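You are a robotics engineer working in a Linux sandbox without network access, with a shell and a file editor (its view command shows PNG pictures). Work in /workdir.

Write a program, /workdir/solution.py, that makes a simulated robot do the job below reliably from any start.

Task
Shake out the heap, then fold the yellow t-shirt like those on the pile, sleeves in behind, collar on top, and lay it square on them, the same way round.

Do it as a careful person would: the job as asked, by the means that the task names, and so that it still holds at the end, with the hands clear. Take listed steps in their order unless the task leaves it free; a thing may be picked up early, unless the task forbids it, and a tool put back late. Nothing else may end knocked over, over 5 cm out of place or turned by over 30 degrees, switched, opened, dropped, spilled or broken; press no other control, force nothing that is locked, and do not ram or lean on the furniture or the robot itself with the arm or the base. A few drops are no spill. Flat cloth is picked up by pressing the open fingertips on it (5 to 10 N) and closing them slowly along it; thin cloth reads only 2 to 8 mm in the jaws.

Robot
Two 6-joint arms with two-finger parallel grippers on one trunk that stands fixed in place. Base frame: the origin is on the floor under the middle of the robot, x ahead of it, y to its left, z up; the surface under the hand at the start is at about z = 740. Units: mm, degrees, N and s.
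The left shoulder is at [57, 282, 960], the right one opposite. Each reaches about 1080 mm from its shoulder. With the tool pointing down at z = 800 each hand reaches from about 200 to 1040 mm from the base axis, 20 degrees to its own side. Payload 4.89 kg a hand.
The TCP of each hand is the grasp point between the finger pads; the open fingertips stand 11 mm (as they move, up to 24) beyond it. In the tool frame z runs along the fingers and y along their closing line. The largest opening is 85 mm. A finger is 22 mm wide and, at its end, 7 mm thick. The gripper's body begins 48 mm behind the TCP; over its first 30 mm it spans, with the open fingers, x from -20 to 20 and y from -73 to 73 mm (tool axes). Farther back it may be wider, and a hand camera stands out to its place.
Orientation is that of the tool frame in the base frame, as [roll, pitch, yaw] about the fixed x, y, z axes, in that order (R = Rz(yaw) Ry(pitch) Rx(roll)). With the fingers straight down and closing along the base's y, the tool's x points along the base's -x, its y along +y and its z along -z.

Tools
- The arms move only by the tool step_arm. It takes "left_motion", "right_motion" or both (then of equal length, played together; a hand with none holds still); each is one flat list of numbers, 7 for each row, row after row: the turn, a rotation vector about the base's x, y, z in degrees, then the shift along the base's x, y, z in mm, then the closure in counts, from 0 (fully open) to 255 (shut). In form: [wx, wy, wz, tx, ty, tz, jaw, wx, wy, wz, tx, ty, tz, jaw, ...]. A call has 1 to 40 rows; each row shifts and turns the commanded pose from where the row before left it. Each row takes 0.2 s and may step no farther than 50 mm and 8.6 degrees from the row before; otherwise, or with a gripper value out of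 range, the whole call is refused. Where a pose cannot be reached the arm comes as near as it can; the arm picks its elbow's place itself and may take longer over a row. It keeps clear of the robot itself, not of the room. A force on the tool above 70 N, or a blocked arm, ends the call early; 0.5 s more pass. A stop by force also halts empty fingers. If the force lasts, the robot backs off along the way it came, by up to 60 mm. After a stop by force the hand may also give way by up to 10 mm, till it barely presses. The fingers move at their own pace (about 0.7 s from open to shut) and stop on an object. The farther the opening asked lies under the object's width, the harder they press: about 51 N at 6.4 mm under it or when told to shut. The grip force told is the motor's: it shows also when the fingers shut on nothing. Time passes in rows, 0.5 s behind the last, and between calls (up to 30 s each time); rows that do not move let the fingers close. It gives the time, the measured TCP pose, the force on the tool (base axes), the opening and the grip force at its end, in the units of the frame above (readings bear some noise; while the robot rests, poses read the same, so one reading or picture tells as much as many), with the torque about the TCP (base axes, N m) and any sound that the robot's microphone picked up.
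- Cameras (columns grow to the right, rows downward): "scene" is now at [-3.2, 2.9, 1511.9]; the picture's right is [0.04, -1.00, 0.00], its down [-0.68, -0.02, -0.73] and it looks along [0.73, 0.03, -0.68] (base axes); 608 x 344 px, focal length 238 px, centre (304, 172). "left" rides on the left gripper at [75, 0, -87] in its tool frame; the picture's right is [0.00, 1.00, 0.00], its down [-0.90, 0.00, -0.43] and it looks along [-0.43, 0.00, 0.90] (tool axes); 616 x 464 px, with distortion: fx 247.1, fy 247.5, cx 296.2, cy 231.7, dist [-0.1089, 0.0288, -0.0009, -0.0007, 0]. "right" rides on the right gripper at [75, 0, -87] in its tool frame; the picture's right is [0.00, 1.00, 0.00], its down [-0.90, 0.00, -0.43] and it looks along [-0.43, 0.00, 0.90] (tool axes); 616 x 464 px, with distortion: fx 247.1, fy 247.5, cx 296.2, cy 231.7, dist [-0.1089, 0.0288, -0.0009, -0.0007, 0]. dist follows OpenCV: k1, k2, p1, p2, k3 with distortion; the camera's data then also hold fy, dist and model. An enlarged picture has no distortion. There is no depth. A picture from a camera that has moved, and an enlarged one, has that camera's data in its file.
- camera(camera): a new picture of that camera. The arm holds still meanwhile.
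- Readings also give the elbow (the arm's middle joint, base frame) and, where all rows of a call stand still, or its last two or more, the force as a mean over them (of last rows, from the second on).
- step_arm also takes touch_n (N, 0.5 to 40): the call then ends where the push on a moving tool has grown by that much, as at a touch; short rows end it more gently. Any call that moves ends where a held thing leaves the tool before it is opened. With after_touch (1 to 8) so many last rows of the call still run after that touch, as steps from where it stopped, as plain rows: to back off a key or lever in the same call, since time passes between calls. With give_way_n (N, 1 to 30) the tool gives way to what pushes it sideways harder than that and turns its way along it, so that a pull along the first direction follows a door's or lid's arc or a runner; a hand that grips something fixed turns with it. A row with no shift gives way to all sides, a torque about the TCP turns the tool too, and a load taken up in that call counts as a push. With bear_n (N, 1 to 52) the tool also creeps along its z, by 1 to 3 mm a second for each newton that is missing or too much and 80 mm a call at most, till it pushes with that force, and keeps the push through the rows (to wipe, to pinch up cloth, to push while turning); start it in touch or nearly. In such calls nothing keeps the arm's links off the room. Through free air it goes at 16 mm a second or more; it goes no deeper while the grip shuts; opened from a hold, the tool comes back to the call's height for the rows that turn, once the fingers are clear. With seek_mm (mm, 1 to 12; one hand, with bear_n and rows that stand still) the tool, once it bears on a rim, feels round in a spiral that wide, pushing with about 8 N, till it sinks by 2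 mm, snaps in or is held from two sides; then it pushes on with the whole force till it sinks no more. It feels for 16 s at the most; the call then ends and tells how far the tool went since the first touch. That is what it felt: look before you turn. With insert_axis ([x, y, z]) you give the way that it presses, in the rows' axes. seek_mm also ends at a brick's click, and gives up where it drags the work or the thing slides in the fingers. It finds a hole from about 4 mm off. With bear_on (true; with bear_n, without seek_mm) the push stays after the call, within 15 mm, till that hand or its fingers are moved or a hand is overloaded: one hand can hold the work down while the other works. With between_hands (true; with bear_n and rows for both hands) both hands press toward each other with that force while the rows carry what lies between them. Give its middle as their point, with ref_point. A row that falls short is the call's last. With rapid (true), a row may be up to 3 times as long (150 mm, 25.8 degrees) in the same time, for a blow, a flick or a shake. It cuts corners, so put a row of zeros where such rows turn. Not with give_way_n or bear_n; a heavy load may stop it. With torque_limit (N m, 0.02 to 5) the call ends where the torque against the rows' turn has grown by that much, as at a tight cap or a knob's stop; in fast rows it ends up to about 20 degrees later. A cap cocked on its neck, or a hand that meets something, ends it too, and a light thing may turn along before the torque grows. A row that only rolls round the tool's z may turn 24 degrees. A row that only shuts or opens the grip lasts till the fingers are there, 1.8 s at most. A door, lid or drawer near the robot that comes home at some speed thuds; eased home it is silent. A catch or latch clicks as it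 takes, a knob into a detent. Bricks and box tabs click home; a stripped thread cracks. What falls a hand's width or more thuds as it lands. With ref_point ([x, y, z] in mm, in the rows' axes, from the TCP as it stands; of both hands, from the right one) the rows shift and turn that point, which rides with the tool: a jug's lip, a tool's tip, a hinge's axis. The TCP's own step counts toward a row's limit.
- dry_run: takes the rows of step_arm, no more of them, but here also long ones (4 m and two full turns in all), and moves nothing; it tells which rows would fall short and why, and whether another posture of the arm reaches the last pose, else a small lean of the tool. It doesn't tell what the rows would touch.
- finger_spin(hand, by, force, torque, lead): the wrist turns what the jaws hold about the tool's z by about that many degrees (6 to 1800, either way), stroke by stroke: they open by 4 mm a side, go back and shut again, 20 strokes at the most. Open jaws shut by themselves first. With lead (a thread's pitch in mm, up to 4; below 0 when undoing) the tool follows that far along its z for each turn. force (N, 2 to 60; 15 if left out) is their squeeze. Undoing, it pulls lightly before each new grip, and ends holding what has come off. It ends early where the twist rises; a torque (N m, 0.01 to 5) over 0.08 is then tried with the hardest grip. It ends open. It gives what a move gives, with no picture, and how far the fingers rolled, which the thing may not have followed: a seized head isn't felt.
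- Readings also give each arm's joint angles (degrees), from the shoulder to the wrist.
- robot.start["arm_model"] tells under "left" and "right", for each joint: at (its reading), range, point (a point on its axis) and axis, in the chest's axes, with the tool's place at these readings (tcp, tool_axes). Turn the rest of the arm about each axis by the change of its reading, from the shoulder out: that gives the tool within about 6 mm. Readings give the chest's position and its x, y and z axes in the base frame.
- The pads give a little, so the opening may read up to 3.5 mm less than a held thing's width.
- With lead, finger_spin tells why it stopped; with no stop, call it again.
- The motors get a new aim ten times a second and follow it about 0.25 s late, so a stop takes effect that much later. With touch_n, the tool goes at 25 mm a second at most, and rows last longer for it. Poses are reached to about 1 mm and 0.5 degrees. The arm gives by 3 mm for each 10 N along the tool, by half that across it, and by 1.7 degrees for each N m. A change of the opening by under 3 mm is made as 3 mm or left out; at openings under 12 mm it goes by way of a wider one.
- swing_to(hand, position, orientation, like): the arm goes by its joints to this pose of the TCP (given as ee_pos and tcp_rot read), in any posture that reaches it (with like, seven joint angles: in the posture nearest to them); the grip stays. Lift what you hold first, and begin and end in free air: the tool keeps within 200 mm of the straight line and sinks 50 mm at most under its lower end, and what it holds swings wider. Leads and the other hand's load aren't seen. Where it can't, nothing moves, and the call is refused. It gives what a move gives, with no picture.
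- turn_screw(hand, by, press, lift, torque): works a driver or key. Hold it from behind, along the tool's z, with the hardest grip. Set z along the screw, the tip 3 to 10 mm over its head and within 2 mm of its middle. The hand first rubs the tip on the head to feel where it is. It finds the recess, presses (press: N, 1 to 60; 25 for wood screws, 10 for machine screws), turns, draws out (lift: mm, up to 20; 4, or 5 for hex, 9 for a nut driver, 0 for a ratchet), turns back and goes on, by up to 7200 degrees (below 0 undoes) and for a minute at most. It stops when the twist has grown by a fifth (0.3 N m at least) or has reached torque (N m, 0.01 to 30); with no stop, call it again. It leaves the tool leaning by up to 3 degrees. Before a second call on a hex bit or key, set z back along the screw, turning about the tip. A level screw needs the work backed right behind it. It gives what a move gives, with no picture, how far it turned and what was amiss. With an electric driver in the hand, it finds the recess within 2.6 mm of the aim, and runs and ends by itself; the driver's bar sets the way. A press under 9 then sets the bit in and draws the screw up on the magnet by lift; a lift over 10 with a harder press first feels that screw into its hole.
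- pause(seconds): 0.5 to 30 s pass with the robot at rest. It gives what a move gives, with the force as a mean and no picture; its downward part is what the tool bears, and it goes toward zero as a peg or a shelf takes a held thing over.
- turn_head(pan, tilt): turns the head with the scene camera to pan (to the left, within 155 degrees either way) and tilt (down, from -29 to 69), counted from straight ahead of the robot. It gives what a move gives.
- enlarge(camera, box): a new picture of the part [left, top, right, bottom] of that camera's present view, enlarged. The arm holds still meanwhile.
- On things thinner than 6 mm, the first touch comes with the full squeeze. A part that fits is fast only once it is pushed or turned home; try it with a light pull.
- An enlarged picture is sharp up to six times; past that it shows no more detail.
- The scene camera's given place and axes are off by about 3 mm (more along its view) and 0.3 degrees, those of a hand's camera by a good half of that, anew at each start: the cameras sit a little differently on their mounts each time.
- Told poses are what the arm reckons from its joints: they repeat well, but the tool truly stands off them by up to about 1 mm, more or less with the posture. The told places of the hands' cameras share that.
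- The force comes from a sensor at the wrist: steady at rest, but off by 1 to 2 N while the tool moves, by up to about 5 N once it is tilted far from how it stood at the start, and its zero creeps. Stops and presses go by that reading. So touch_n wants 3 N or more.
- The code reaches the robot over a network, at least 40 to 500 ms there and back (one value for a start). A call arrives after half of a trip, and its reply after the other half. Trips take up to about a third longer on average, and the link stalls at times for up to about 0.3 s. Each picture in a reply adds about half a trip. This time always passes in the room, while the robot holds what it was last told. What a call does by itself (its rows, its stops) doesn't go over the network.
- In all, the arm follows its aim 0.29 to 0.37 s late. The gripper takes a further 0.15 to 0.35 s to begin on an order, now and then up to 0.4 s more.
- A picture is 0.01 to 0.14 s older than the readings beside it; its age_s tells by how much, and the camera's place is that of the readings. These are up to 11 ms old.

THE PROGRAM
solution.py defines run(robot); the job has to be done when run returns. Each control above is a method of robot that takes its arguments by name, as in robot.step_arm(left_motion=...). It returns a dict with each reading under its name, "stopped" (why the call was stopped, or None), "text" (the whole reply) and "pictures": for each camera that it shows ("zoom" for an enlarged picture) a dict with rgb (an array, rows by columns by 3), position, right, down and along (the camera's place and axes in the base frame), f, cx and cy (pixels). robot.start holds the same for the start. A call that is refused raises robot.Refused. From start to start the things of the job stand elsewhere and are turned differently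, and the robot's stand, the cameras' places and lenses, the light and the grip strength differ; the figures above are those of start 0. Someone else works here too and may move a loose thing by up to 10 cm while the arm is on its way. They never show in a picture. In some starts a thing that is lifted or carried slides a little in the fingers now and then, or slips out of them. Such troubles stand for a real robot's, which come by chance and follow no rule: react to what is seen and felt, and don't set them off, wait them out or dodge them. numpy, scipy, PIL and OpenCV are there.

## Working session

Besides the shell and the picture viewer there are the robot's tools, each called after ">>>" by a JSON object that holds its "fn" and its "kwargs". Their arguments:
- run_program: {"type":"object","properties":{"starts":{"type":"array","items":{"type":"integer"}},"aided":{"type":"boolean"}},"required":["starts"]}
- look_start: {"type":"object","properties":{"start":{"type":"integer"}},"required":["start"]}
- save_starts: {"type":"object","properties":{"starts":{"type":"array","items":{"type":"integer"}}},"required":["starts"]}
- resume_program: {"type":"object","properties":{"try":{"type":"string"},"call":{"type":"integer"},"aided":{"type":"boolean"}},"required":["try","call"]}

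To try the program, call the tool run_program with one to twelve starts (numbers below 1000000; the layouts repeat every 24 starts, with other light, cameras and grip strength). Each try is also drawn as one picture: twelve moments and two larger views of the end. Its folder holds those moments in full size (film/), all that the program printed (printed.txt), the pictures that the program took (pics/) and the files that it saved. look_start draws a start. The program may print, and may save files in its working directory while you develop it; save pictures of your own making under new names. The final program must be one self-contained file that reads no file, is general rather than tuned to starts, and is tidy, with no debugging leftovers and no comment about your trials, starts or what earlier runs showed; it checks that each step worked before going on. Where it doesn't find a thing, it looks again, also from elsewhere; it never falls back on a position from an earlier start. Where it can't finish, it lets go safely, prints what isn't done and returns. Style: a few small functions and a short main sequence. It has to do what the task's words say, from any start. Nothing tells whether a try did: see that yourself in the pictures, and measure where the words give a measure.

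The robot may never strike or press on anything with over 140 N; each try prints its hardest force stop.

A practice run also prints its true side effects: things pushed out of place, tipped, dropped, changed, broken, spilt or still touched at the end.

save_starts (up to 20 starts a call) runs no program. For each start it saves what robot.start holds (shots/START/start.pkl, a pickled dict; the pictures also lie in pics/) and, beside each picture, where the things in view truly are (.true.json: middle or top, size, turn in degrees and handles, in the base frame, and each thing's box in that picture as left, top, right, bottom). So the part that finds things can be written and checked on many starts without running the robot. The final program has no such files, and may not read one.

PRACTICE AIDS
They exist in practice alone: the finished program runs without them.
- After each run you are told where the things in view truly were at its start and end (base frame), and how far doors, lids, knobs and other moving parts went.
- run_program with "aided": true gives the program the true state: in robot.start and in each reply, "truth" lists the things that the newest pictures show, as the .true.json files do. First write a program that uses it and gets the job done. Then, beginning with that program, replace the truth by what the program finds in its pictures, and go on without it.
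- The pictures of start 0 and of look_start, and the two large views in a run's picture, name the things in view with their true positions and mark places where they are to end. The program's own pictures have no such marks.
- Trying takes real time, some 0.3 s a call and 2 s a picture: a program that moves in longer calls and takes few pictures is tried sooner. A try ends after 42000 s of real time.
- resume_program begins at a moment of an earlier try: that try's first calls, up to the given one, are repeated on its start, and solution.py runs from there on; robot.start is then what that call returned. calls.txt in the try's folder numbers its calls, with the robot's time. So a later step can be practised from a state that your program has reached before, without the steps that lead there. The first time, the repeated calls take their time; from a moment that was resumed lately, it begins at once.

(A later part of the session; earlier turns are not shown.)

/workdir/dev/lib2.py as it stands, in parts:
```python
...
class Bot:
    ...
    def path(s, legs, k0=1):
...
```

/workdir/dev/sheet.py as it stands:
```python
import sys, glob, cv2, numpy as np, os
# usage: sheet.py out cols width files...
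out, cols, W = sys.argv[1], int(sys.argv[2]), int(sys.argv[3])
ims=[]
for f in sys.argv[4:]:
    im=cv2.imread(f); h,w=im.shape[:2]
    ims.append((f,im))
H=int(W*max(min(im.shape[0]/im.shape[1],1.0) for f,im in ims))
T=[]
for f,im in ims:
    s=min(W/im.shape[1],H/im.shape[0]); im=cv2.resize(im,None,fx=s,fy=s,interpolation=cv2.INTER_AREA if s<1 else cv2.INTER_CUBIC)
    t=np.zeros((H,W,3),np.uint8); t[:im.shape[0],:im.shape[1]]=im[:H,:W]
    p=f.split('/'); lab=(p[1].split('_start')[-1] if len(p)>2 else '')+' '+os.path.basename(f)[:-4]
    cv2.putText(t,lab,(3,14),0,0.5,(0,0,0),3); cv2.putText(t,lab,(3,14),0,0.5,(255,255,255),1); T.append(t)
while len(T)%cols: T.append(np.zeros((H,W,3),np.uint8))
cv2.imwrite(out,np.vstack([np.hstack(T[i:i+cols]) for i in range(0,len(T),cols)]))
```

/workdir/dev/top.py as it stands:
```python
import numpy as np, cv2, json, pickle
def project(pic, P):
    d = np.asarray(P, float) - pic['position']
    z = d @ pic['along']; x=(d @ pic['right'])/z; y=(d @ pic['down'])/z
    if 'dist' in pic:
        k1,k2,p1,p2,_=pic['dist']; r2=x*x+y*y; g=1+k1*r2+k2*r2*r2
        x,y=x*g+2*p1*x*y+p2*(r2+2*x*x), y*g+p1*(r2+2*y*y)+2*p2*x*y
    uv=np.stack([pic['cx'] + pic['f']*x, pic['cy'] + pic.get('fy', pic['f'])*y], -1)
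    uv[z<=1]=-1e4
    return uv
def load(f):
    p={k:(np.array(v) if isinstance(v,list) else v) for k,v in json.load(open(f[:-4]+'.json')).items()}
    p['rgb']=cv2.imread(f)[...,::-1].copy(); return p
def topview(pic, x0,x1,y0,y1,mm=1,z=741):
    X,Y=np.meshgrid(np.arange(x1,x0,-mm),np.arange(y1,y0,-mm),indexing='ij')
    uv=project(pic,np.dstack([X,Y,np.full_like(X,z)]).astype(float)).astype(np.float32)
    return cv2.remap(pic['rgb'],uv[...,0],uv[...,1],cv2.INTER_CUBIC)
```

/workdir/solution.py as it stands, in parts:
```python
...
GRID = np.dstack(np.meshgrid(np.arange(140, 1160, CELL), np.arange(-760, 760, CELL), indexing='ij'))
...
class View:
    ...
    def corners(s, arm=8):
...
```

>>> {"fn": "run_program", "kwargs": {"starts": [7,8,1,16,3,22], "aided": true}}

```text
start 7: the program ran to its end; ended at 135 s after 77 calls; force stops 0; side effects: none; picture: runs/011_start7/film.png
truly, at the start (base frame, mm): yellow t-shirt middle [804.0, 10.0, 762.0], its own corners (two of the hem, then the upper outer ends) [[760.0, -24.0, 743.0], [807.0, 17.0, 742.0], [850.0, -43.0, 741.0], [736.0, 113.0, 742.0]], the middle of its top edge [841.0, 55.0, 742.0], 22% lying open; folded green t-shirt middle [682.0, -211.0, 771.0], turned -93.0 degrees; folded blue t-shirt middle [692.0, -211.0, 750.0], turned -96.0 degrees
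truly, at the end (base frame, mm): yellow t-shirt middle [582.0, -164.0, 769.0], its own corners (two of the hem, then the upper outer ends) [[760.0, -177.0, 800.0], [768.0, -253.0, 797.0], [537.0, -88.0, 754.0], [478.0, -170.0, 750.0]], the middle of its top edge [423.0, -82.0, 742.0], 47% lying open; folded green t-shirt middle [682.0, -211.0, 771.0], turned -93.0 degrees; folded blue t-shirt middle [692.0, -211.0, 750.0], turned -96.0 degrees
truly, parts that move: table lamp switch slides from 0 (shut) to 2 (open) mm: -0 at the start, -0 to -0 on the way, -0 at the end

start 8: the program ran to its end; ended at 140 s after 77 calls; force stops 0; side effects: none; picture: runs/011_start8/film.png
truly, at the start (base frame, mm): yellow t-shirt middle [688.0, 54.0, 762.0], its own corners (two of the hem, then the upper outer ends) [[633.0, 46.0, 743.0], [693.0, 58.0, 742.0], [701.0, -15.0, 741.0], [680.0, 177.0, 742.0]], the middle of its top edge [742.0, 74.0, 742.0], 22% lying open; folded green t-shirt middle [724.0, -216.0, 771.0], turned -101.0 degrees; folded blue t-shirt middle [734.0, -219.0, 750.0], turned -103.0 degrees
truly, at the end (base frame, mm): yellow t-shirt middle [713.0, -220.0, 795.0], its own corners (two of the hem, then the upper outer ends) [[831.0, -207.0, 792.0], [812.0, -276.0, 794.0], [722.0, -174.0, 792.0], [700.0, -264.0, 794.0]], the middle of its top edge [805.0, -245.0, 791.0], 27% lying open; folded green t-shirt middle [724.0, -216.0, 771.0], turned -101.0 degrees; folded blue t-shirt middle [734.0, -219.0, 750.0], turned -103.0 degrees
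truly, parts that move: table lamp switch slides from 0 (shut) to 2 (open) mm: -0 at the start, -0 to -0 on the way, -0 at the end

start 1: the program ran to its end; ended at 152 s after 77 calls; force stops 0; side effects: none; picture: runs/011_start1/film.png
truly, at the start (base frame, mm): yellow t-shirt middle [787.0, -67.0, 762.0], its own corners (two of the hem, then the upper outer ends) [[750.0, -109.0, 743.0], [788.0, -60.0, 742.0], [842.0, -111.0, 741.0], [700.0, 20.0, 742.0]], the middle of its top edge [814.0, -17.0, 742.0], 22% lying open; folded green t-shirt middle [741.0, -353.0, 771.0], turned -90.0 degrees; folded blue t-shirt middle [751.0, -350.0, 750.0], turned -92.0 degrees
truly, at the end (base frame, mm): yellow t-shirt middle [735.0, -354.0, 795.0], its own corners (two of the hem, then the upper outer ends) [[827.0, -313.0, 793.0], [842.0, -382.0, 796.0], [750.0, -302.0, 792.0], [735.0, -398.0, 799.0]], the middle of its top edge [828.0, -344.0, 811.0], 25% lying open; folded green t-shirt middle [741.0, -353.0, 771.0], turned -90.0 degrees; folded blue t-shirt middle [751.0, -350.0, 750.0], turned -92.0 degrees
truly, parts that move: table lamp switch slides from 0 (shut) to 2 (open) mm: -0 at the start, -0 to -0 on the way, -0 at the end

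start 16: the program ran to its end; ended at 38 s after 20 calls; force stops 0; side effects: none; picture: runs/011_start16/film.png
truly, at the start (base frame, mm): yellow t-shirt middle [768.0, 14.0, 762.0], its own corners (two of the hem, then the upper outer ends) [[726.0, -22.0, 743.0], [771.0, 20.0, 742.0], [816.0, -37.0, 741.0], [695.0, 113.0, 742.0]], the middle of its top edge [803.0, 60.0, 742.0], 22% lying open; folded green t-shirt middle [869.0, -237.0, 771.0], turned -91.0 degrees
truly, at the end (base frame, mm): yellow t-shirt middle [455.0, 16.0, 752.0], its own corners (two of the hem, then the upper outer ends) [[638.0, 45.0, 742.0], [465.0, -89.0, 759.0], [511.0, -129.0, 746.0], [381.0, 266.0, 755.0]], the middle of its top edge [511.0, 63.0, 747.0], 42% lying open
trouble hem not free

start 3: the program ran to its end; ended at 138 s after 81 calls; force stops 0; side effects: none; picture: runs/011_start3/film.png
truly, at the start (base frame, mm): yellow t-shirt middle [688.0, -204.0, 762.0], its own corners (two of the hem, then the upper outer ends) [[633.0, -213.0, 743.0], [694.0, -200.0, 742.0], [704.0, -272.0, 741.0], [676.0, -82.0, 742.0]], the middle of its top edge [741.0, -182.0, 742.0], 22% lying open; folded green t-shirt middle [712.0, -466.0, 771.0], turned -89.0 degrees; folded blue t-shirt middle [722.0, -462.0, 750.0], turned -92.0 degrees
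truly, at the end (base frame, mm): yellow t-shirt middle [697.0, -475.0, 794.0], its own corners (two of the hem, then the upper outer ends) [[797.0, -423.0, 797.0], [820.0, -495.0, 802.0], [705.0, -424.0, 792.0], [691.0, -511.0, 801.0]], the middle of its top edge [790.0, -457.0, 789.0], 29% lying open; folded green t-shirt middle [712.0, -466.0, 771.0], turned -89.0 degrees; folded blue t-shirt middle [722.0, -462.0, 750.0], turned -92.0 degrees
truly, parts that move: table lamp switch slides from 0 (shut) to 2 (open) mm: -0 at the start, -0 to -0 on the way, -0 at the end

start 22: the program ran to its end; ended at 162 s after 93 calls; force stops 0; side effects: none; picture: runs/011_start22/film.png
truly, at the start (base frame, mm): yellow t-shirt middle [795.0, 25.0, 762.0], its own corners (two of the hem, then the upper outer ends) [[749.0, -5.0, 743.0], [798.0, 31.0, 742.0], [836.0, -32.0, 741.0], [735.0, 133.0, 742.0]], the middle of its top edge [836.0, 66.0, 742.0], 22% lying open; folded green t-shirt middle [924.0, -242.0, 771.0], turned -100.0 degrees; folded blue t-shirt middle [934.0, -244.0, 750.0], turned -102.0 degrees
truly, at the end (base frame, mm): yellow t-shirt middle [913.0, -203.0, 791.0], its own corners (two of the hem, then the upper outer ends) [[1010.0, -160.0, 788.0], [936.0, -284.0, 786.0], [952.0, -156.0, 791.0], [917.0, -264.0, 803.0]], the middle of its top edge [1018.0, -278.0, 783.0], 27% lying open; folded green t-shirt middle [924.0, -242.0, 771.0], turned -100.0 degrees; folded blue t-shirt middle [934.0, -244.0, 750.0], turned -102.0 degrees
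```

```bash
cd /workdir; for s in 7 8 1 3 22; do echo == $s; head -1 runs/011_start$s/log.txt; grep -E '!!' runs/011_start$s/log.txt | cut -c1-300; sed -n '/TRUTH half/,$p' runs/011_start$s/log.txt | grep -E "^close|^press|^  z|TRUTH (half|lifted|carried|down|end)|^delta|^packet" | sed -E 's/corners.*//; s/ gf [0-9.]*//g; s/ w=[0-9]*//' | cut -c1-250; done;  for s in 7 8 1 16 3 22; do echo $s $(ls runs/011_start$s/pics | grep .png | sed 's/.png//; s/_zoom/z/; s/_left/l/; s/_right/r/'); done
```

```text
== 7
7 {'short': 18, 'tries': 'CAF', 'lmax': 0, 'twist': 0, 'ftilt': 45, 'stroke': 0, 'lat': 62}
   !! stopped in row 8 (left hand): the arm was blocked (arm near the other arm); the commanded pose is now the measured one 'time: 60.0\nleft_ee_pos: [758.9, 282.2, 874.1]\nleft_tcp_rot: [-179.9, -0.8, 177.6]\nleft_wrist_force: [1.1, 1.7, -2.4]\nleft_moment: [-0.17, 0.07, -0.01]\nleft_finger_gap: 3
   !! None 'time: 102.3\nleft_ee_pos: [370.1, 191.3, 802.9]\nleft_tcp_rot: [138.8, 4.6, 87.7]\nleft_wrist_force: [-1.0, -1.1, -1.6]\nleft_moment: [0.11, -0.27, 0.04]\nleft_finger_gap: 27.8\nleft_gripper_force: 0.0\nleft' ['stops so far: 1']
  TRUTH half ABCD [[372, 151, 746], [372, 86, 746], [465, 179, 753], [467, 76, 749]] N [375, 125, 742] c [482, 120, 753] open 0.25 top 805.0 
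packet 203.37171576675365 187.6601057533675
press[3] t=113.0 | l [383, 189, 738, -90, 0, 0, 44] d[0.8, -0.5, 3.7] F[3.7, 0.1, 10.9] gap 45.9 | r [388, 45, 738, 90, 0, 0, 44] d[1.1, -0.0, 4.7] F[2.1, -1.2, 14.0] gap 45.1
  z {'left': np.float64(4.695031806173347), 'right': np.float64(5.6957628683092025)}
close[6] t=116.7 | l [403, 189, 744, -90, 0, 0, 0] d[-3.0, -0.7, 1.9] F[-6.0, -0.4, 28.6] gap 4.8 | r [407, 45, 745, 90, 0, 0, 0] d[-2.7, 0.7, 1.4] F[-3.2, 0.4, 12.4] gap 6.3
  TRUTH lifted ABCD [[423, 160, 812], [422, 76, 823], [458, 177, 754], [465, 75, 750]] N [397, 119, 792] c [485, 120, 763] open 0.22 top 845.0 
delta 0 Lg 163.37171576675365
  TRUTH carried ABCD [[537, -162, 975], [529, -242, 981], [537, -78, 753], [458, -141, 750]] N [428, -42, 742] c [523, -150, 815] open 0.28 top 1003.0 
  TRUTH down ABCD [[736, -174, 806], [735, -253, 811], [537, -88, 754], [478, -170, 750]] N [423, -82, 742] c [581, -164, 770] open 0.45 top 826.0 
  TRUTH end ABCD [[760, -177, 800], [768, -253, 797], [537, -88, 754], [478, -170, 750]] N [423, -82, 742] c [582, -164, 769] open 0.47 top 826.0 
== 8
8 {'short': 18, 'tries': 'ADF', 'lmax': 20, 'twist': 0, 'ftilt': 45, 'stroke': 1, 'lat': 62}
   !! None 'time: 106.0\nleft_ee_pos: [378.9, 196.3, 798.9]\nleft_tcp_rot: [138.2, 4.7, 86.2]\nleft_wrist_force: [-2.2, 0.2, -1.9]\nleft_moment: [-0.05, -0.38, 0.01]\nleft_finger_gap: 28.1\nleft_gripper_force: 0.1\nleft' []
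  TRUTH half ABCD [[384, 165, 746], [375, 89, 745], [469, 181, 752], [466, 82, 756]] N [375, 122, 742] c [485, 121, 752] open 0.27 top 783.0 
packet 224.25084284554788 190.45623466276356
press[3] t=117.9 | l [392, 198, 741, -93, 6, 0, 44] d[0.5, -0.2, 1.1] F[-1.0, 0.6, 6.8] gap 43.9 | r [383, 57, 741, 87, 6, 0, 44] d[0.7, 0.2, 1.1] F[0.9, -0.8, 7.4] gap 44.7
  z {'left': np.float64(2.130689702967288), 'right': np.float64(2.1309802551530765)}
close[6] t=120.6 | l [412, 197, 744, -93, 18, -1, 0] d[-1.3, -0.4, 2.2] F[-3.1, -0.6, 7.6] gap 6.5 | r [403, 56, 744, 87, 18, -1, 0] d[-0.6, 1.3, 2.5] F[0.0, 1.3, 11.1] gap 4.4
  TRUTH lifted ABCD [[442, 161, 842], [429, 82, 845], [474, 184, 770], [473, 84, 769]] N [433, 118, 834] c [496, 123, 772] open 0.2 top 853.0 
delta 0 Lg 184.25084284554788
  TRUTH carried ABCD [[582, -161, 1008], [563, -237, 1012], [595, -140, 909], [578, -238, 914]] N [570, -202, 1001] c [587, -195, 906] open 0.08 top 1019.0 
  TRUTH down ABCD [[796, -191, 823], [791, -277, 818], [722, -174, 791], [701, -264, 794]] N [787, -240, 809] c [712, -220, 797] open 0.24 top 829.0 
  TRUTH end ABCD [[831, -207, 792], [812, -276, 794], [722, -174, 792], [700, -264, 794]] N [805, -245, 791] c [713, -220, 795] open 0.27 top 820.0 
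== 1
1 {'short': 25, 'tries': 'BFA', 'lmax': 35, 'twist': 35, 'ftilt': 45, 'stroke': 0, 'lat': 62}
  TRUTH half ABCD [[391, 39, 746], [385, -34, 750], [463, 61, 753], [466, -44, 748]] N [370, 10, 742] c [486, 2, 752] open 0.28 top 776.0 
packet 231.10294359900718 189.20815370372472
press[3] t=129.0 | l [381, 65, 743, -91, 12, 0, 51] d[-0.1, -0.0, -0.8] F[-2.9, 0.5, 10.3] gap 51.1 | r [389, -60, 743, 89, 12, 0, 51] d[-0.6, 0.3, -0.2] F[-2.0, -1.1, 9.0] gap 52.0
  z {'left': np.float64(0.18779339357422487), 'right': np.float64(0.7625610938341651)}
close[6] t=131.5 | l [404, 64, 741, -91, 12, 0, 0] d[-0.3, -0.2, 4.6] F[-2.1, -2.1, 10.6] gap 4.9 | r [412, -60, 742, 89, 12, 0, 0] d[1.7, 0.5, 6.1] F[2.1, -0.2, 14.3] gap 7.2
  TRUTH lifted ABCD [[446, 43, 829], [442, -33, 846], [470, 60, 771], [469, -44, 775]] N [435, 11, 838] c [496, 1, 774] open 0.2 top 853.0 
delta 0 Lg 184.10294359900718
  TRUTH carried ABCD [[591, -311, 999], [591, -387, 1015], [595, -296, 928], [591, -399, 930]] N [581, -343, 1007] c [599, -355, 911] open 0.07 top 1022.0 
  TRUTH down ABCD [[821, -303, 810], [820, -383, 814], [752, -305, 792], [735, -398, 800]] N [812, -334, 816] c [734, -353, 796] open 0.22 top 826.0 
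  TRUTH end ABCD [[827, -313, 793], [842, -382, 796], [750, -302, 792], [735, -398, 799]] N [828, -344, 811] c [735, -354, 795] open 0.25 top 824.0 
== 3
3 {'short': 12, 'tries': 'FAD', 'lmax': 45, 'twist': 45, 'ftilt': 45, 'stroke': 0, 'lat': 62}
  TRUTH half ABCD [[379, 42, 744], [370, -28, 748], [458, 58, 752], [460, -31, 754]] N [371, 10, 742] c [481, 6, 752] open 0.27 top 774.0 
packet 229.38730137273603 190.1826683843234
press[3] t=107.5 | l [375, 66, 743, -91, 9, 0, 38] d[0.0, 0.1, 0.2] F[0.3, -0.3, 6.3] gap 38.2 | r [392, -54, 743, 89, 9, 0, 38] d[-0.6, 0.7, 2.8] F[-0.9, 0.0, 8.2] gap 38.5
  z {'left': np.float64(1.1635109761460853), 'right': np.float64(3.8371558471942535)}
close[7] t=110.3 | l [392, 65, 745, -91, 35, 0, 0] d[-1.0, -0.3, 1.8] F[-2.6, -2.0, 9.8] gap 5.0 | r [409, -55, 747, 89, 35, 0, 0] d[-1.1, 0.4, 1.4] F[-2.4, 0.4, 8.3] gap 7.6
  TRUTH lifted ABCD [[436, 45, 836], [415, -39, 835], [461, 52, 763], [473, -37, 773]] N [429, 11, 833] c [494, 2, 773] open 0.21 top 857.0 
delta 30 Lg 195.38730137273603
  TRUTH carried ABCD [[534, -410, 1011], [517, -494, 1007], [536, -410, 916], [540, -502, 922]] N [529, -444, 1008] c [543, -463, 911] open 0.09 top 1030.0 
  TRUTH down ABCD [[764, -405, 803], [756, -492, 814], [685, -411, 797], [669, -497, 802]] N [760, -443, 809] c [676, -461, 796] open 0.25 top 821.0 
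  TRUTH end ABCD [[797, -423, 797], [820, -495, 802], [705, -424, 792], [691, -511, 801]] N [790, -457, 789] c [697, -475, 794] open 0.29 top 822.0 
== 22
22 {'short': 18, 'tries': 'EAF', 'lmax': 35, 'twist': 0, 'ftilt': 45, 'stroke': 1, 'lat': 66}
  TRUTH half ABCD [[377, 133, 746], [367, 53, 746], [456, 154, 752], [462, 39, 751]] N [368, 92, 742] c [478, 95, 753] open 0.27 top 781.0 
packet 221.86221703533352 189.46355457413455
press[3] t=116.1 | l [405, 163, 743, -90, 0, 0, 36] d[0.8, 0.2, 3.0] F[1.4, -0.3, 9.6] gap 36.0 | r [405, 31, 743, 90, 0, 0, 36] d[0.8, -0.1, 2.8] F[0.2, -1.7, 10.1] gap 36.0
  z {'left': np.float64(4.002435068024965), 'right': np.float64(3.80243506802492)}
close[6] t=118.2 | l [421, 163, 748, -90, 0, 0, 0] d[-1.8, -0.1, -0.1] F[-2.7, -0.7, 9.8] gap 1.9 | r [420, 31, 747, 90, 0, 0, 0] d[-2.1, 0.9, 0.2] F[-3.9, 0.2, 10.7] gap 3.1
  TRUTH lifted ABCD [[385, 156, 781], [414, 16, 776], [456, 154, 753], [461, 39, 751]] N [369, 92, 742] c [484, 94, 759] open 0.27 top 834.0 
  TRUTH half ABCD [[377, 153, 746], [404, 15, 755], [454, 154, 751], [458, 38, 751]] N [365, 93, 742] c [479, 95, 752] open 0.28 top 780.0 
packet 222.72717751568894 192.48912404530068
press[3] t=133.8 | l [380, 165, 741, -92, 6, 0, 44] d[0.5, -0.1, 0.6] F[-0.6, 1.0, 6.8] gap 44.0 | r [376, 35, 741, 88, 6, 0, 44] d[0.6, 0.8, 0.9] F[0.1, -1.1, 6.1] gap 44.3
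  z {'left': np.float64(1.6170818465741377), 'right': np.float64(1.9125943842266224)}
close[6] t=137.1 | l [400, 164, 743, -92, 18, -1, 0] d[1.9, -0.5, 2.9] F[3.5, -0.3, 14.1] gap 7.1 | r [395, 34, 744, 88, 18, -1, 0] d[-0.3, -0.4, 1.2] F[-0.6, 0.8, 8.1] gap 3.1
  TRUTH lifted ABCD [[435, 157, 841], [435, 11, 816], [461, 152, 776], [469, 37, 779]] N [427, 92, 836] c [490, 93, 775] open 0.21 top 850.0 
delta 85 Lg 182.72717751568894
  TRUTH carried ABCD [[741, -92, 1010], [717, -235, 979], [745, -97, 934], [731, -210, 927]] N [724, -155, 1002] c [744, -155, 908] open 0.08 top 1018.0 
  TRUTH down ABCD [[949, -121, 814], [915, -264, 790], [922, -131, 771], [878, -228, 795]] N [937, -191, 808] c [880, -171, 784] open 0.22 top 825.0 
  TRUTH end ABCD [[1010, -160, 788], [936, -284, 786], [952, -156, 791], [917, -264, 803]] N [1018, -278, 783] c [913, -203, 791] open 0.27 top 821.0 
7 000l 000r 000_scene 002z 003z 006l 011z 013r 026z 029l 030r 039z 042l 043r 050z 053r 054l 061z 064l 065r 074r 077z 079l 080r 086z 089z 092z 095z 098r
8 000l 000r 000_scene 002z 003z 006l 011z 013r 025z 028l 029r 038z 041l 042r 050z 052r 053l 061z 064l 065r 074r 077z 079l 080r 086z 089z 091z 095z 097r
1 000l 000r 000_scene 002z 003z 006l 011z 013r 026z 029l 030r 040z 042l 043r 052z 054r 055l 064z 067l 068r 077r 080z 082l 084r 090z 092z 095z 099z 101r
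16 000l 000r 000_scene 002z 003z 005l 010z 013r 026z
3 000l 000r 000_scene 002z 003z 006l 011z 013r 025z 028l 029r 038z 040l 041r 049z 052r 053l 060z 063l 064r 074r 076z 078l 079r 086z 089z 091z 095z 100z 102r
22 000l 000r 000_scene 002z 003z 005l 010z 013r 025z 028l 029r 039z 041l 042r 050z 053r 054l 062z 064l 065r 075r 077z 080l 081r 087z 092z 094l 095r 101z 103z 106z 109z 114z 116r
```

```bash
cd /workdir; P=runs/011_start; python dev/sheet.py dev/s.png 5 400 ${P}8/pics/{077,086,089,091,095}_zoom.png ${P}1/pics/{080,090,092,095,099}_zoom.png ${P}3/pics/{076,086,089,091,100}_zoom.png ${P}22/pics/{092,101,103,109,114}_zoom.png ${P}7/pics/{077,086,050}_zoom.png ${P}16/pics/{010,026}_zoom.png; python dev/td.py dev/s2.png 4 150 1.6 797 ${P}8/pics/097_right.png,724,-216 ${P}1/pics/101_right.png,741,-353 ${P}3/pics/102_right.png,712,-466 ${P}22/pics/116_right.png,924,-242  ${P}8/pics/074_right.png,724,-216 ${P}1/pics/077_right.png,741,-353 ${P}3/pics/074_right.png,712,-466 ${P}22/pics/075_right.png,924,-242
```

```text
(no output)
```

View /workdir/dev/s.png

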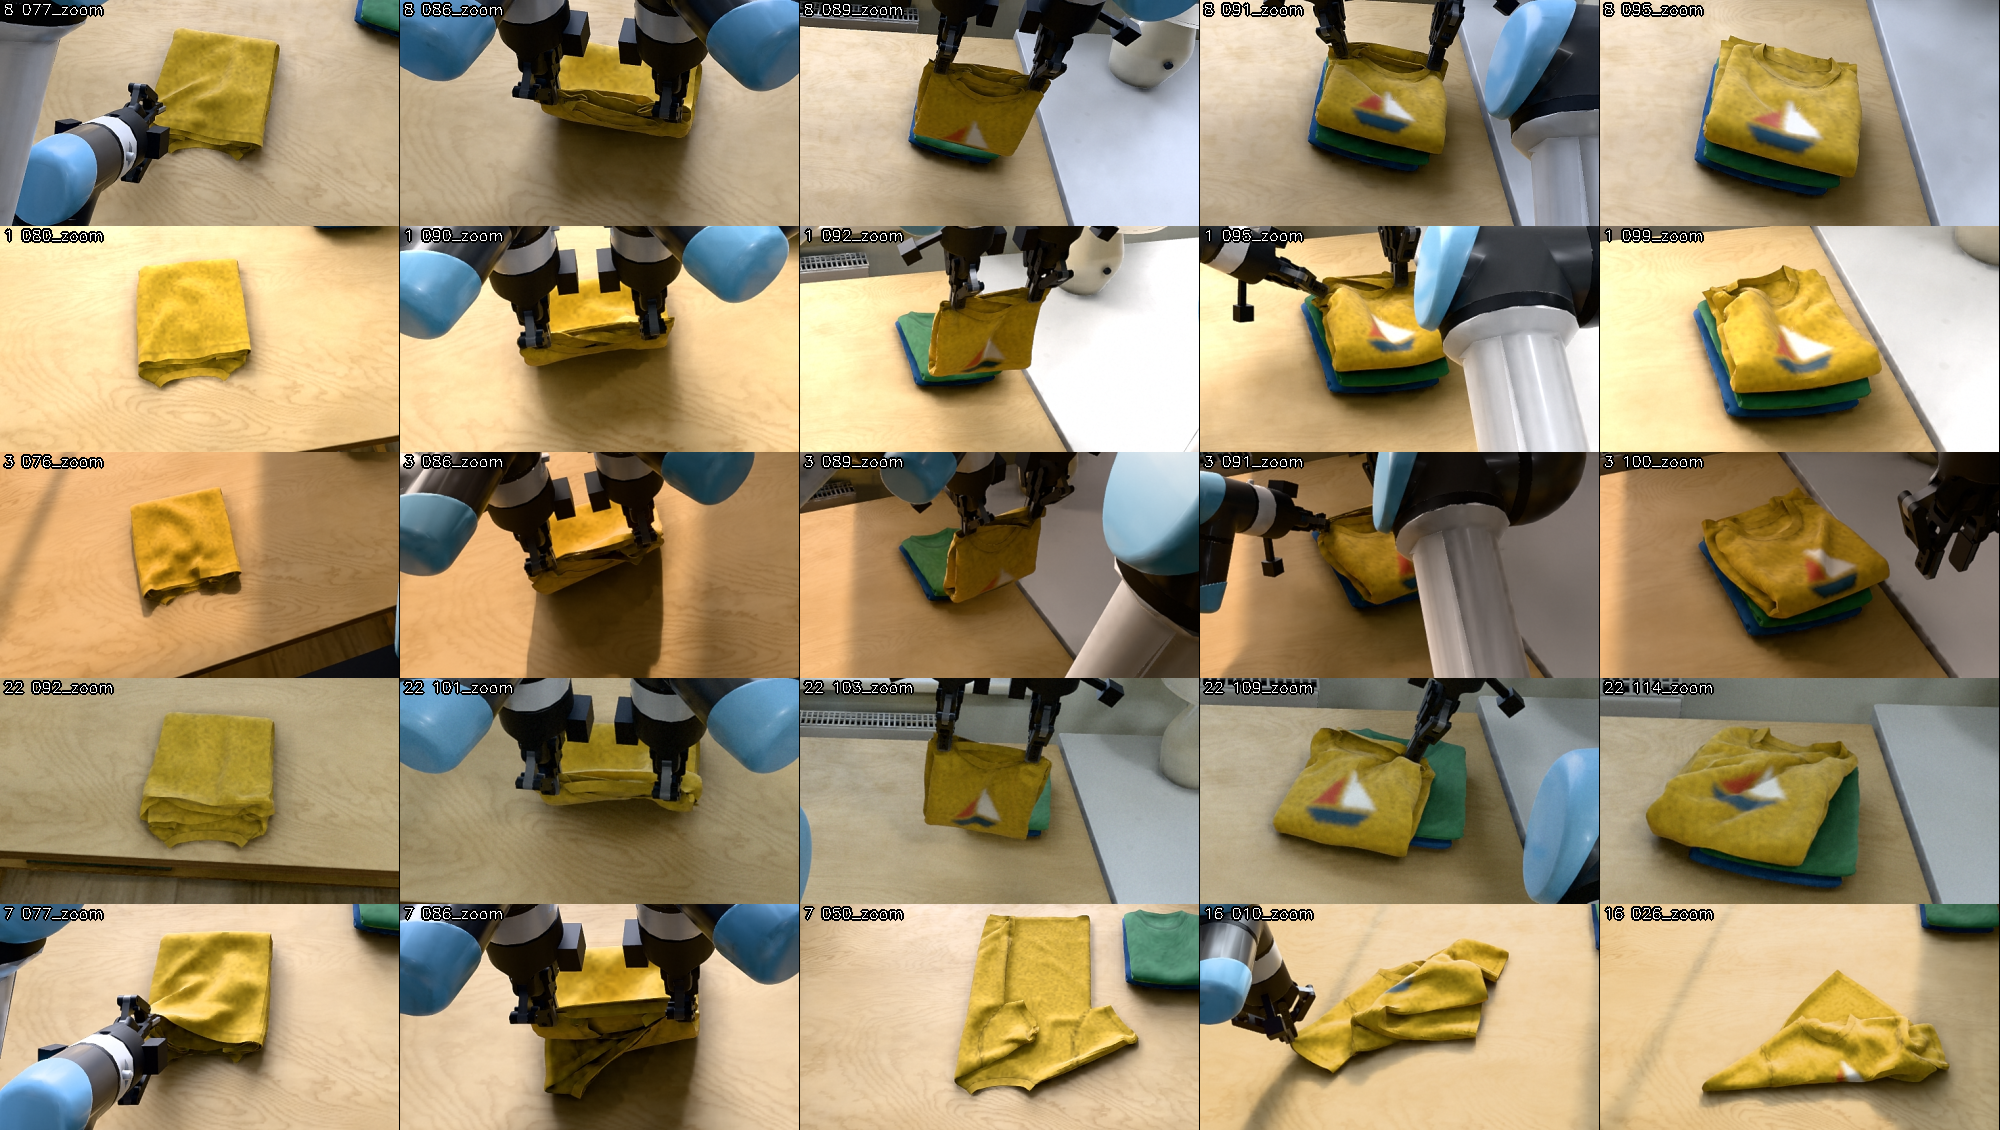

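View /workdir/dev/s2.png

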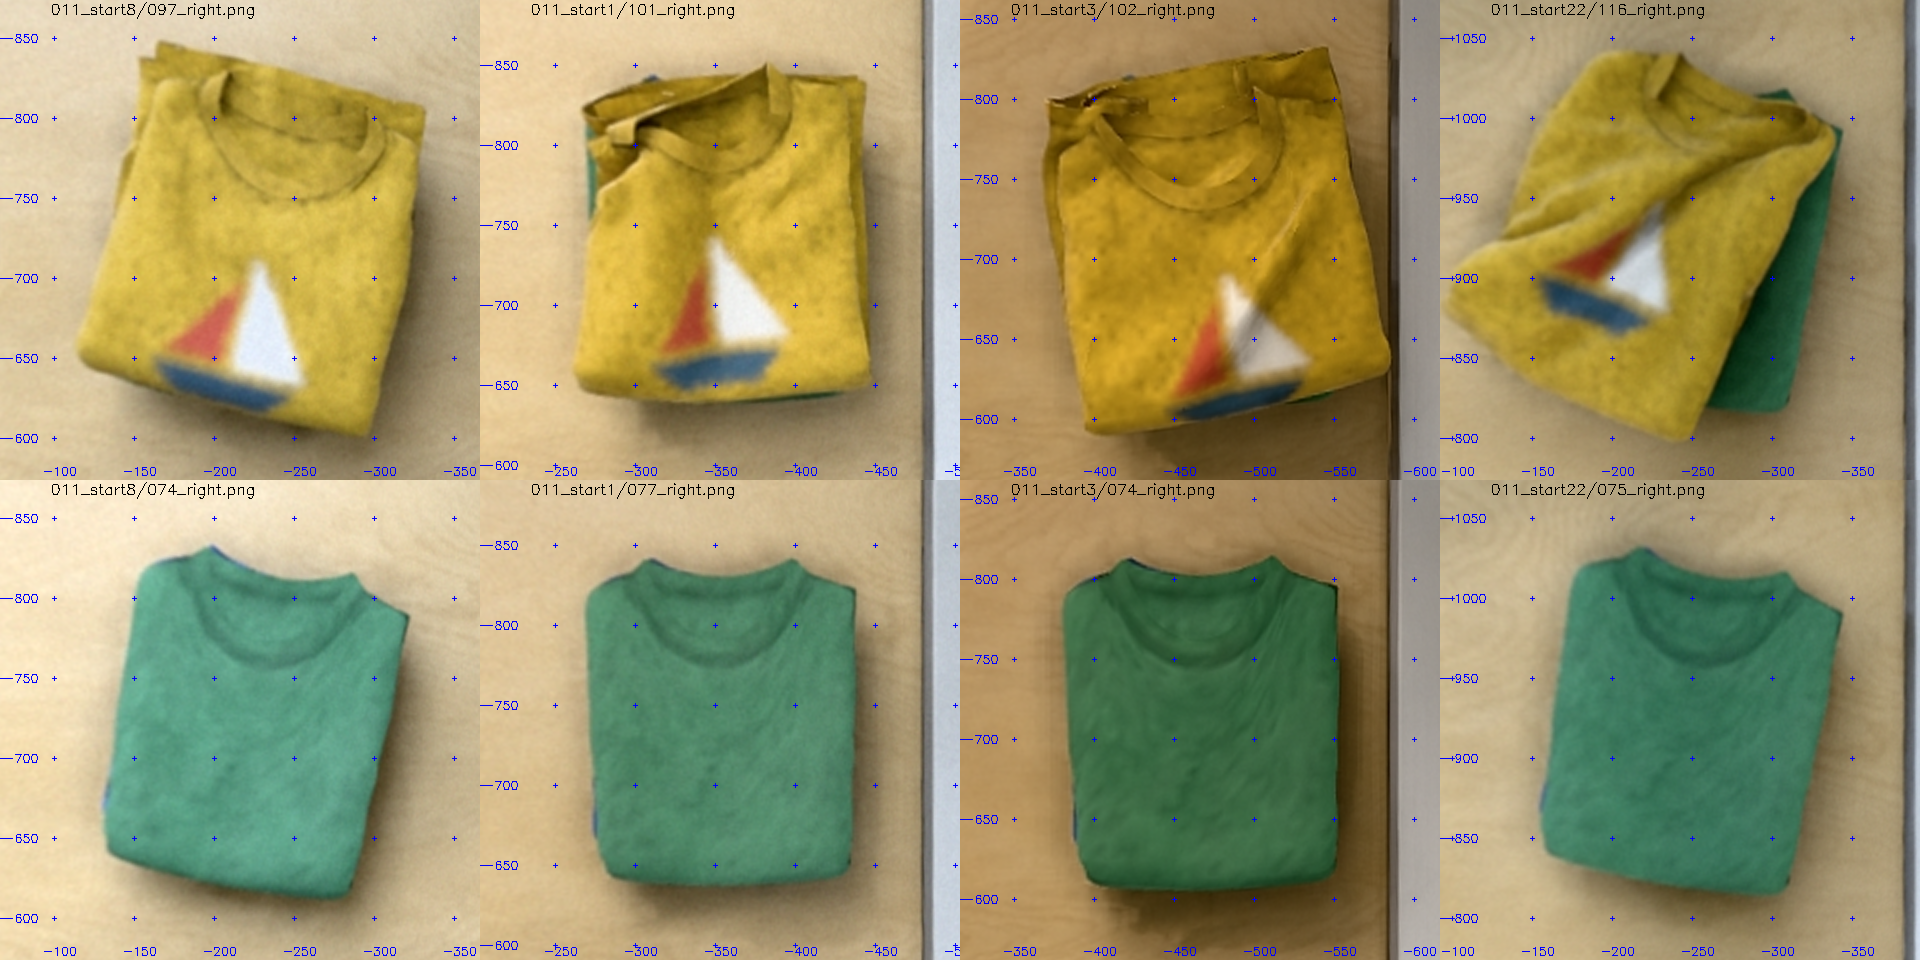

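```bash
cd /workdir; cut -c1-260 runs/011_start16/log.txt | sed -n 7,24p; P=runs/011_start; python dev/td.py dev/s.png 4 260 0.95 746 ${P}16/pics/010_zoom.png,700,250 ${P}7/pics/011_zoom.png,720,250 ${P}8/pics/011_zoom.png,650,290 ${P}1/pics/011_zoom.png,680,130 ${P}3/pics/011_zoom.png,650,30 ${P}22/pics/010_zoom.png,700,250 runs/010_start14/pics/011_zoom.png,650,250 runs/010_start12/pics/010_zoom.png,680,250; grep -h -E "TRUTH dragged|corner right" runs/01[01]*/log.txt | sed -E 's/corners.*//' | cut -c1-150
```

```text
over[4] t=4.7 w=14 | l [691, 116, 840, 30, 0, 0, 28] d[0.5, 0.4, -0.4] F[-0.2, 0.4, 0.4] gap 28.3 gf 0.0
  corner left [689. 119.] [689. 118.] -60 -65
down[3] t=6.6 w=28 | l [691, 114, 741, 28, 0, 0, 28] d[-0.9, -0.2, 1.0] F[0.3, 0.1, 2.0] gap 28.3 gf 0.2
close[3] t=8.1 w=65 | l [698, 102, 742, 28, 0, 0, 0] d[1.3, 1.0, -0.2] F[-0.9, 1.9, 6.7] gap 1.0 gf 49.6
drag[9] t=10.8 w=123 | l [533, 388, 775, 28, 0, 0, 0] d[-1.1, -1.0, -2.6] F[0.2, -0.2, -0.5] gap 1.0 gf 49.3
  TRUTH dragged ABCD [[645, 99, 745], [697, 148, 742], [771, 40, 749], [533, 392, 768]] N [731, 228, 752] c [639, 189, 755] open 0.43 top 793.0 corners [[557, 82, 752], [767, 31, 747], [801, 129, 745], [533, 392, 768]]
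over[6] t=14.4 w=202 | r [763, 44, 840, 28, 0, 0, 36] d[0.5, -1.9, 0.3] F[0.0, -0.5, 0.0] gap 36.4 gf 0.2
  corner right [767.  37.] [689.  99.] 118 148
down[5] t=17.2 w=276 | r [682, 103, 741, 58, 0, 0, 36] d[0.5, 1.5, 6.1] F[0.2, -1.9, 11.8] gap 36.0 gf 0.1
close[3] t=19.4 w=356 | r [667, 113, 747, 58, 0, 0, 0] d[1.4, -1.1, 1.6] F[2.1, -1.3, 11.2] gap 6.3 gf 29.4
rise[17] t=23.7 w=482 | l [620, 314, 1190, -90, 0, 0, 0] d[0.9, 0.2, 0.3] F[0.0, -2.2, -0.4] gap 1.0 gf 49.6 | r [620, -116, 1190, 90, 0, 0, 0] d[-1.7, 0.5, -5.7] F[-0.2, 2.4, -0.7] gap 5.9 gf 26.9
stretch[9] t=25.5 w=528 | l [620, 399, 1190, -90, 0, 0, 0] d[0.4, -75.3, -0.8] F[0.1, -4.0, -0.2] gap 1.0 gf 50.2 | r [620, -201, 1190, 90, 0, 0, 0] d[-1.4, 75.5, -3.9] F[0.4, 3.9, -0.9] gap 5.9 gf 26.9
half 216.58080849758144
shake[6] t=28.5 w=607 | l [620, 316, 1170, -90, 0, 0, 0] d[-0.4, 0.5, 1.3] F[0.8, -2.3, -0.2] gap 1.0 gf 49.4 | r [620, -117, 1170, 90, 0, 0, 0] d[-0.7, 0.1, -0.6] F[0.4, 2.4, -0.4] gap 5.9 gf 27.2
lay[14] t=32.2 w=702 | l [415, 316, 754, -90, 0, 0, 0] d[1.2, 0.1, 0.7] F[0.4, -2.6, 0.1] gap 1.0 gf 50.1 | r [415, -117, 754, 90, 0, 0, 0] d[0.5, -0.1, 1.3] F[1.0, 2.2, 1.0] gap 5.9 gf 27.8
open[1] t=35.0 w=768 | l [416, 316, 755, -90, 0, 0, 24] d[-0.5, 0.2, -0.4] F[0.4, -0.2, 0.0] gap 24.5 gf 0.1 | r [415, -117, 755, 90, 0, 0, 24] d[0.1, 1.0, -1.7] F[0.4, -0.8, 0.3] gap 24.1 gf 0.0
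away[8] t=37.4 w=799 | l [430, 470, 1000, 0, 0, 0, 24] d[0.4, -0.4, -0.4] F[0.0, -0.3, -0.1] gap 24.5 gf 0.0 | r [430, -470, 1000, 0, 0, 0, 24] d[0.2, 0.5, -0.2] F[-0.2, -0.3, 0.0] gap 24.1 gf 0.1
  TRUTH laid ABCD [[638, 45, 742], [465, -89, 759], [511, -129, 746], [381, 266, 755]] N [511, 63, 747] c [455, 16, 752] open 0.42 top 790.0 corners [[377, 270, 745], [417, -158, 749], [513, -138, 744], [641, 47, 752]]
  TRUTH dragged ABCD [[638, -250, 742], [706, -247, 741], [740, -373, 749], [692, 87, 770]] N [820, -132, 742] c [689, -161, 754] open 0.52 top 790.0 
  corner right [ 738. -388.] [ 730. -381.] 93 98
  TRUTH dragged ABCD [[594, 183, 743], [638, 224, 741], [746, 109, 745], [486, 367, 772]] N [655, 271, 744] c [599, 238, 758] open 0.33 top 796.0 
  corner right [743. 105.] [743.  99.] 121 123
  TRUTH dragged ABCD [[567, 210, 743], [629, 237, 741], [694, 103, 746], [508, 422, 771]] N [657, 278, 743] c [586, 266, 758] open 0.35 top 796.0 
  corner right [683. 102.] [689.  96.] 106 106
  TRUTH dragged ABCD [[660, 208, 743], [729, 217, 741], [752, 78, 749], [664, 458, 766]] N [775, 251, 742] c [692, 263, 757] open 0.37 top 797.0 
  corner right [754.  72.] [746.  71.] 97 90
  TRUTH dragged ABCD [[722, 48, 744], [789, 51, 742], [799, -75, 753], [817, 376, 771]] N [914, 144, 742] c [782, 134, 754] open 0.52 top 794.0 
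  corner right [804. -78.] [794. -81.] 92 90
  TRUTH dragged ABCD [[623, 120, 743], [677, 148, 741], [751, 7, 744], [565, 315, 770]] N [707, 188, 744] c [644, 170, 758] open 0.32 top 794.0 
  corner right [746.   0.] [743.  -2.] 102 105
  TRUTH dragged ABCD [[663, -41, 744], [711, 9, 742], [815, -63, 751], [480, 249, 770]] N [721, 172, 742] c [642, 62, 754] open 0.52 top 789.0 
  corner right [815. -75.] [815. -75.] 120 139
  TRUTH dragged ABCD [[645, 99, 745], [697, 148, 742], [771, 40, 749], [533, 392, 768]] N [731, 228, 752] c [639, 189, 755] open 0.43 top 793.0 
  corner right [767.  37.] [689.  99.] 118 148
  TRUTH dragged ABCD [[690, 94, 745], [751, 122, 742], [823, 16, 748], [618, 427, 771]] N [815, 270, 742] c [705, 197, 754] open 0.51 top 789.0 
  corner right [819.   5.] [821.   3.] 120 116
  TRUTH dragged ABCD [[612, -104, 744], [681, -99, 741], [711, -221, 750], [662, 233, 770]] N [793, 19, 742] c [663, -11, 753] open 0.52 top 789.0 
  corner right [ 716. -228.] [ 708. -228.] 104 101
  TRUTH dragged ABCD [[685, 59, 744], [742, 98, 741], [827, 9, 751], [551, 370, 771]] N [771, 251, 742] c [680, 163, 754] open 0.5 top 789.0 
  corner right [841.  -5.] [825.  -1.] 123 125
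  TRUTH dragged ABCD [[616, 159, 744], [683, 160, 741], [710, 36, 749], [674, 491, 771]] N [798, 274, 742] c [668, 248, 753] open 0.52 top 788.0 
  corner right [708.  27.] [702.  27.] 93 95
```

View /workdir/dev/s.png

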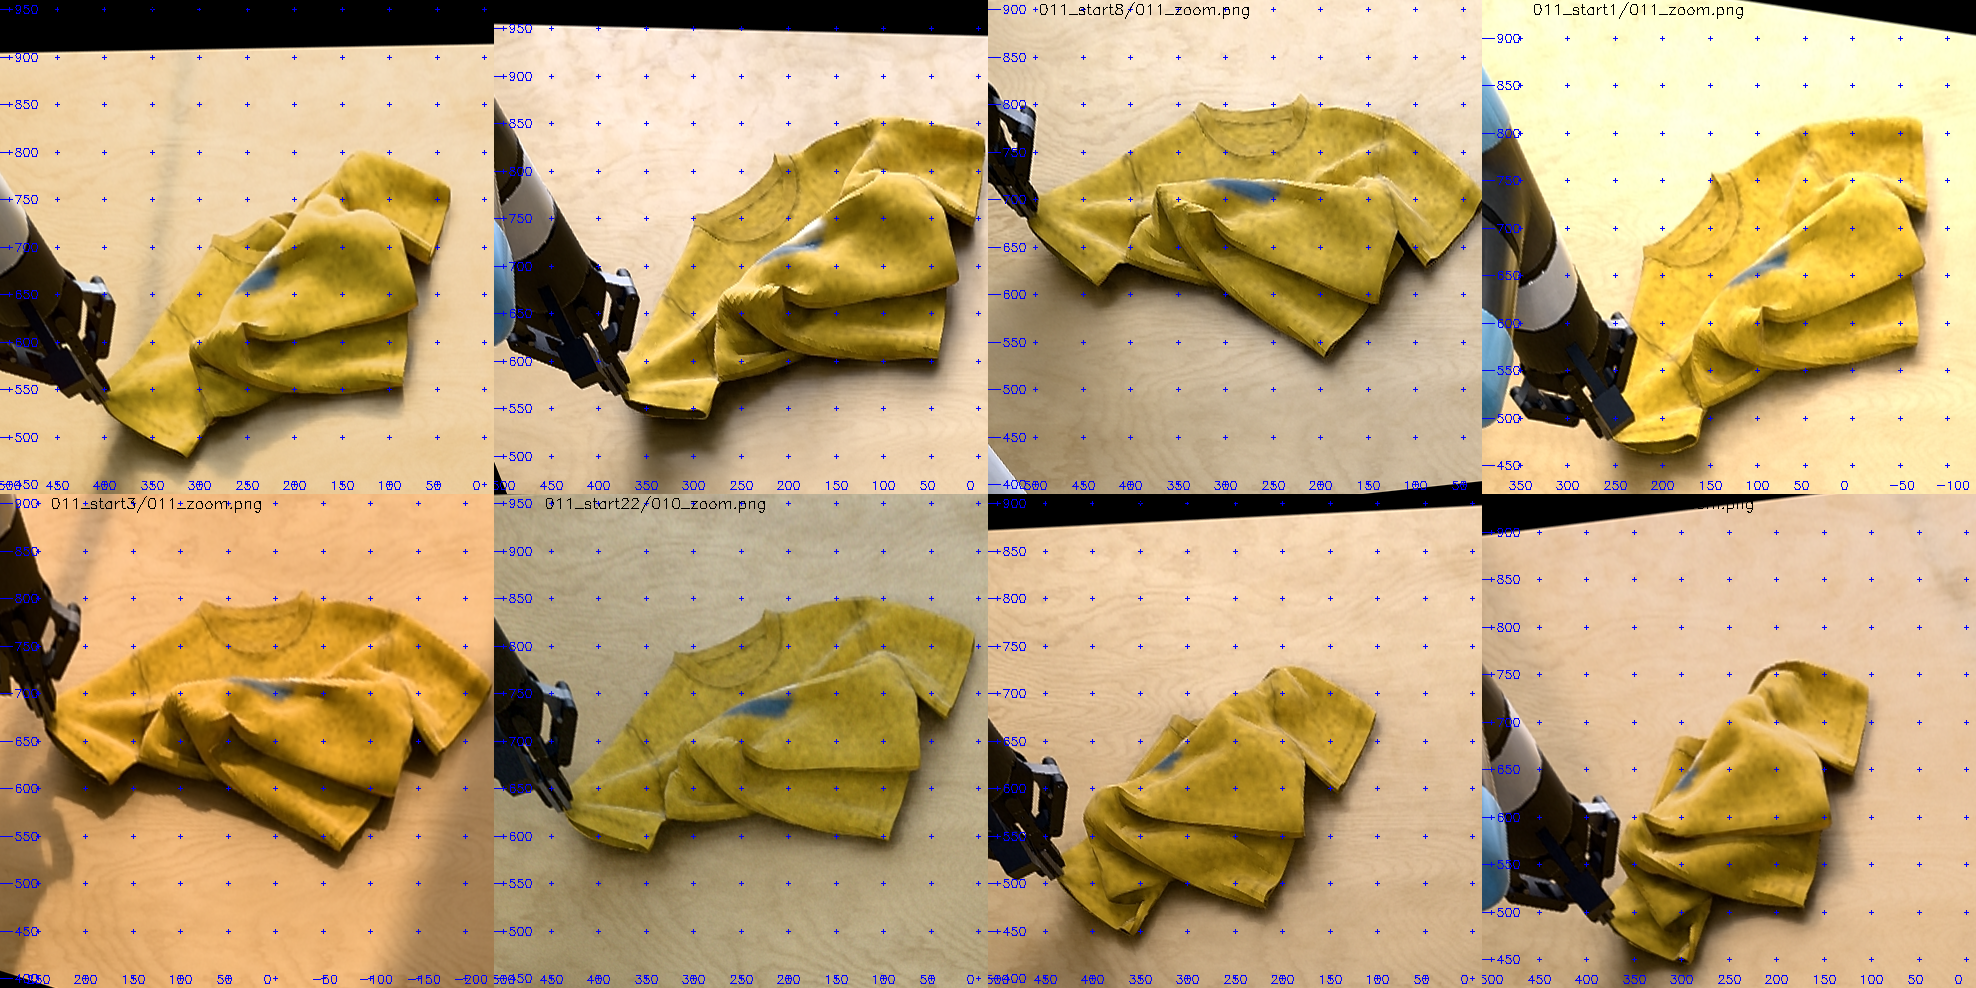

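```bash
cd /workdir; cat > dev/mk.py <<'E'
import sys, os; sys.path[:0]=['/workdir','/workdir/dev']; cwd=os.getcwd(); os.chdir('/tmp')
from solution import *
from top import load
os.chdir(cwd)
T=[]
for f in sys.argv[2:]:
    pic=load(f); v=View(pic,rows=None if 'zoom' in f else 250); im=pic['rgb'][...,::-1].copy()
    edge=v.cloth&~ndi.binary_erosion(v.cloth)
    for u,w in project(pic,np.c_[GRID[edge],np.full(edge.sum(),743)]).astype(int): cv2.circle(im,(int(u),int(w)),0,(255,0,0),1)
    for p,d in v.corners():
        u,w=project(pic,[*p,743]).astype(int); cv2.circle(im,(int(u),int(w)),5,(0,0,255),1)
    T.append(cv2.resize(im,(616,464)))
while len(T)%3: T.append(T[0]*0)
cv2.imwrite(sys.argv[1],np.vstack([np.hstack(T[i:i+3]) for i in range(0,len(T),3)]))
E
P=runs/011_start; python dev/mk.py dev/s.png ${P}16/pics/013_right.png ${P}1/pics/013_right.png ${P}16/pics/005_left.png ${P}8/pics/079_left.png ${P}8/pics/080_right.png ${P}3/pics/079_right.png
```

```text
(no output)
```

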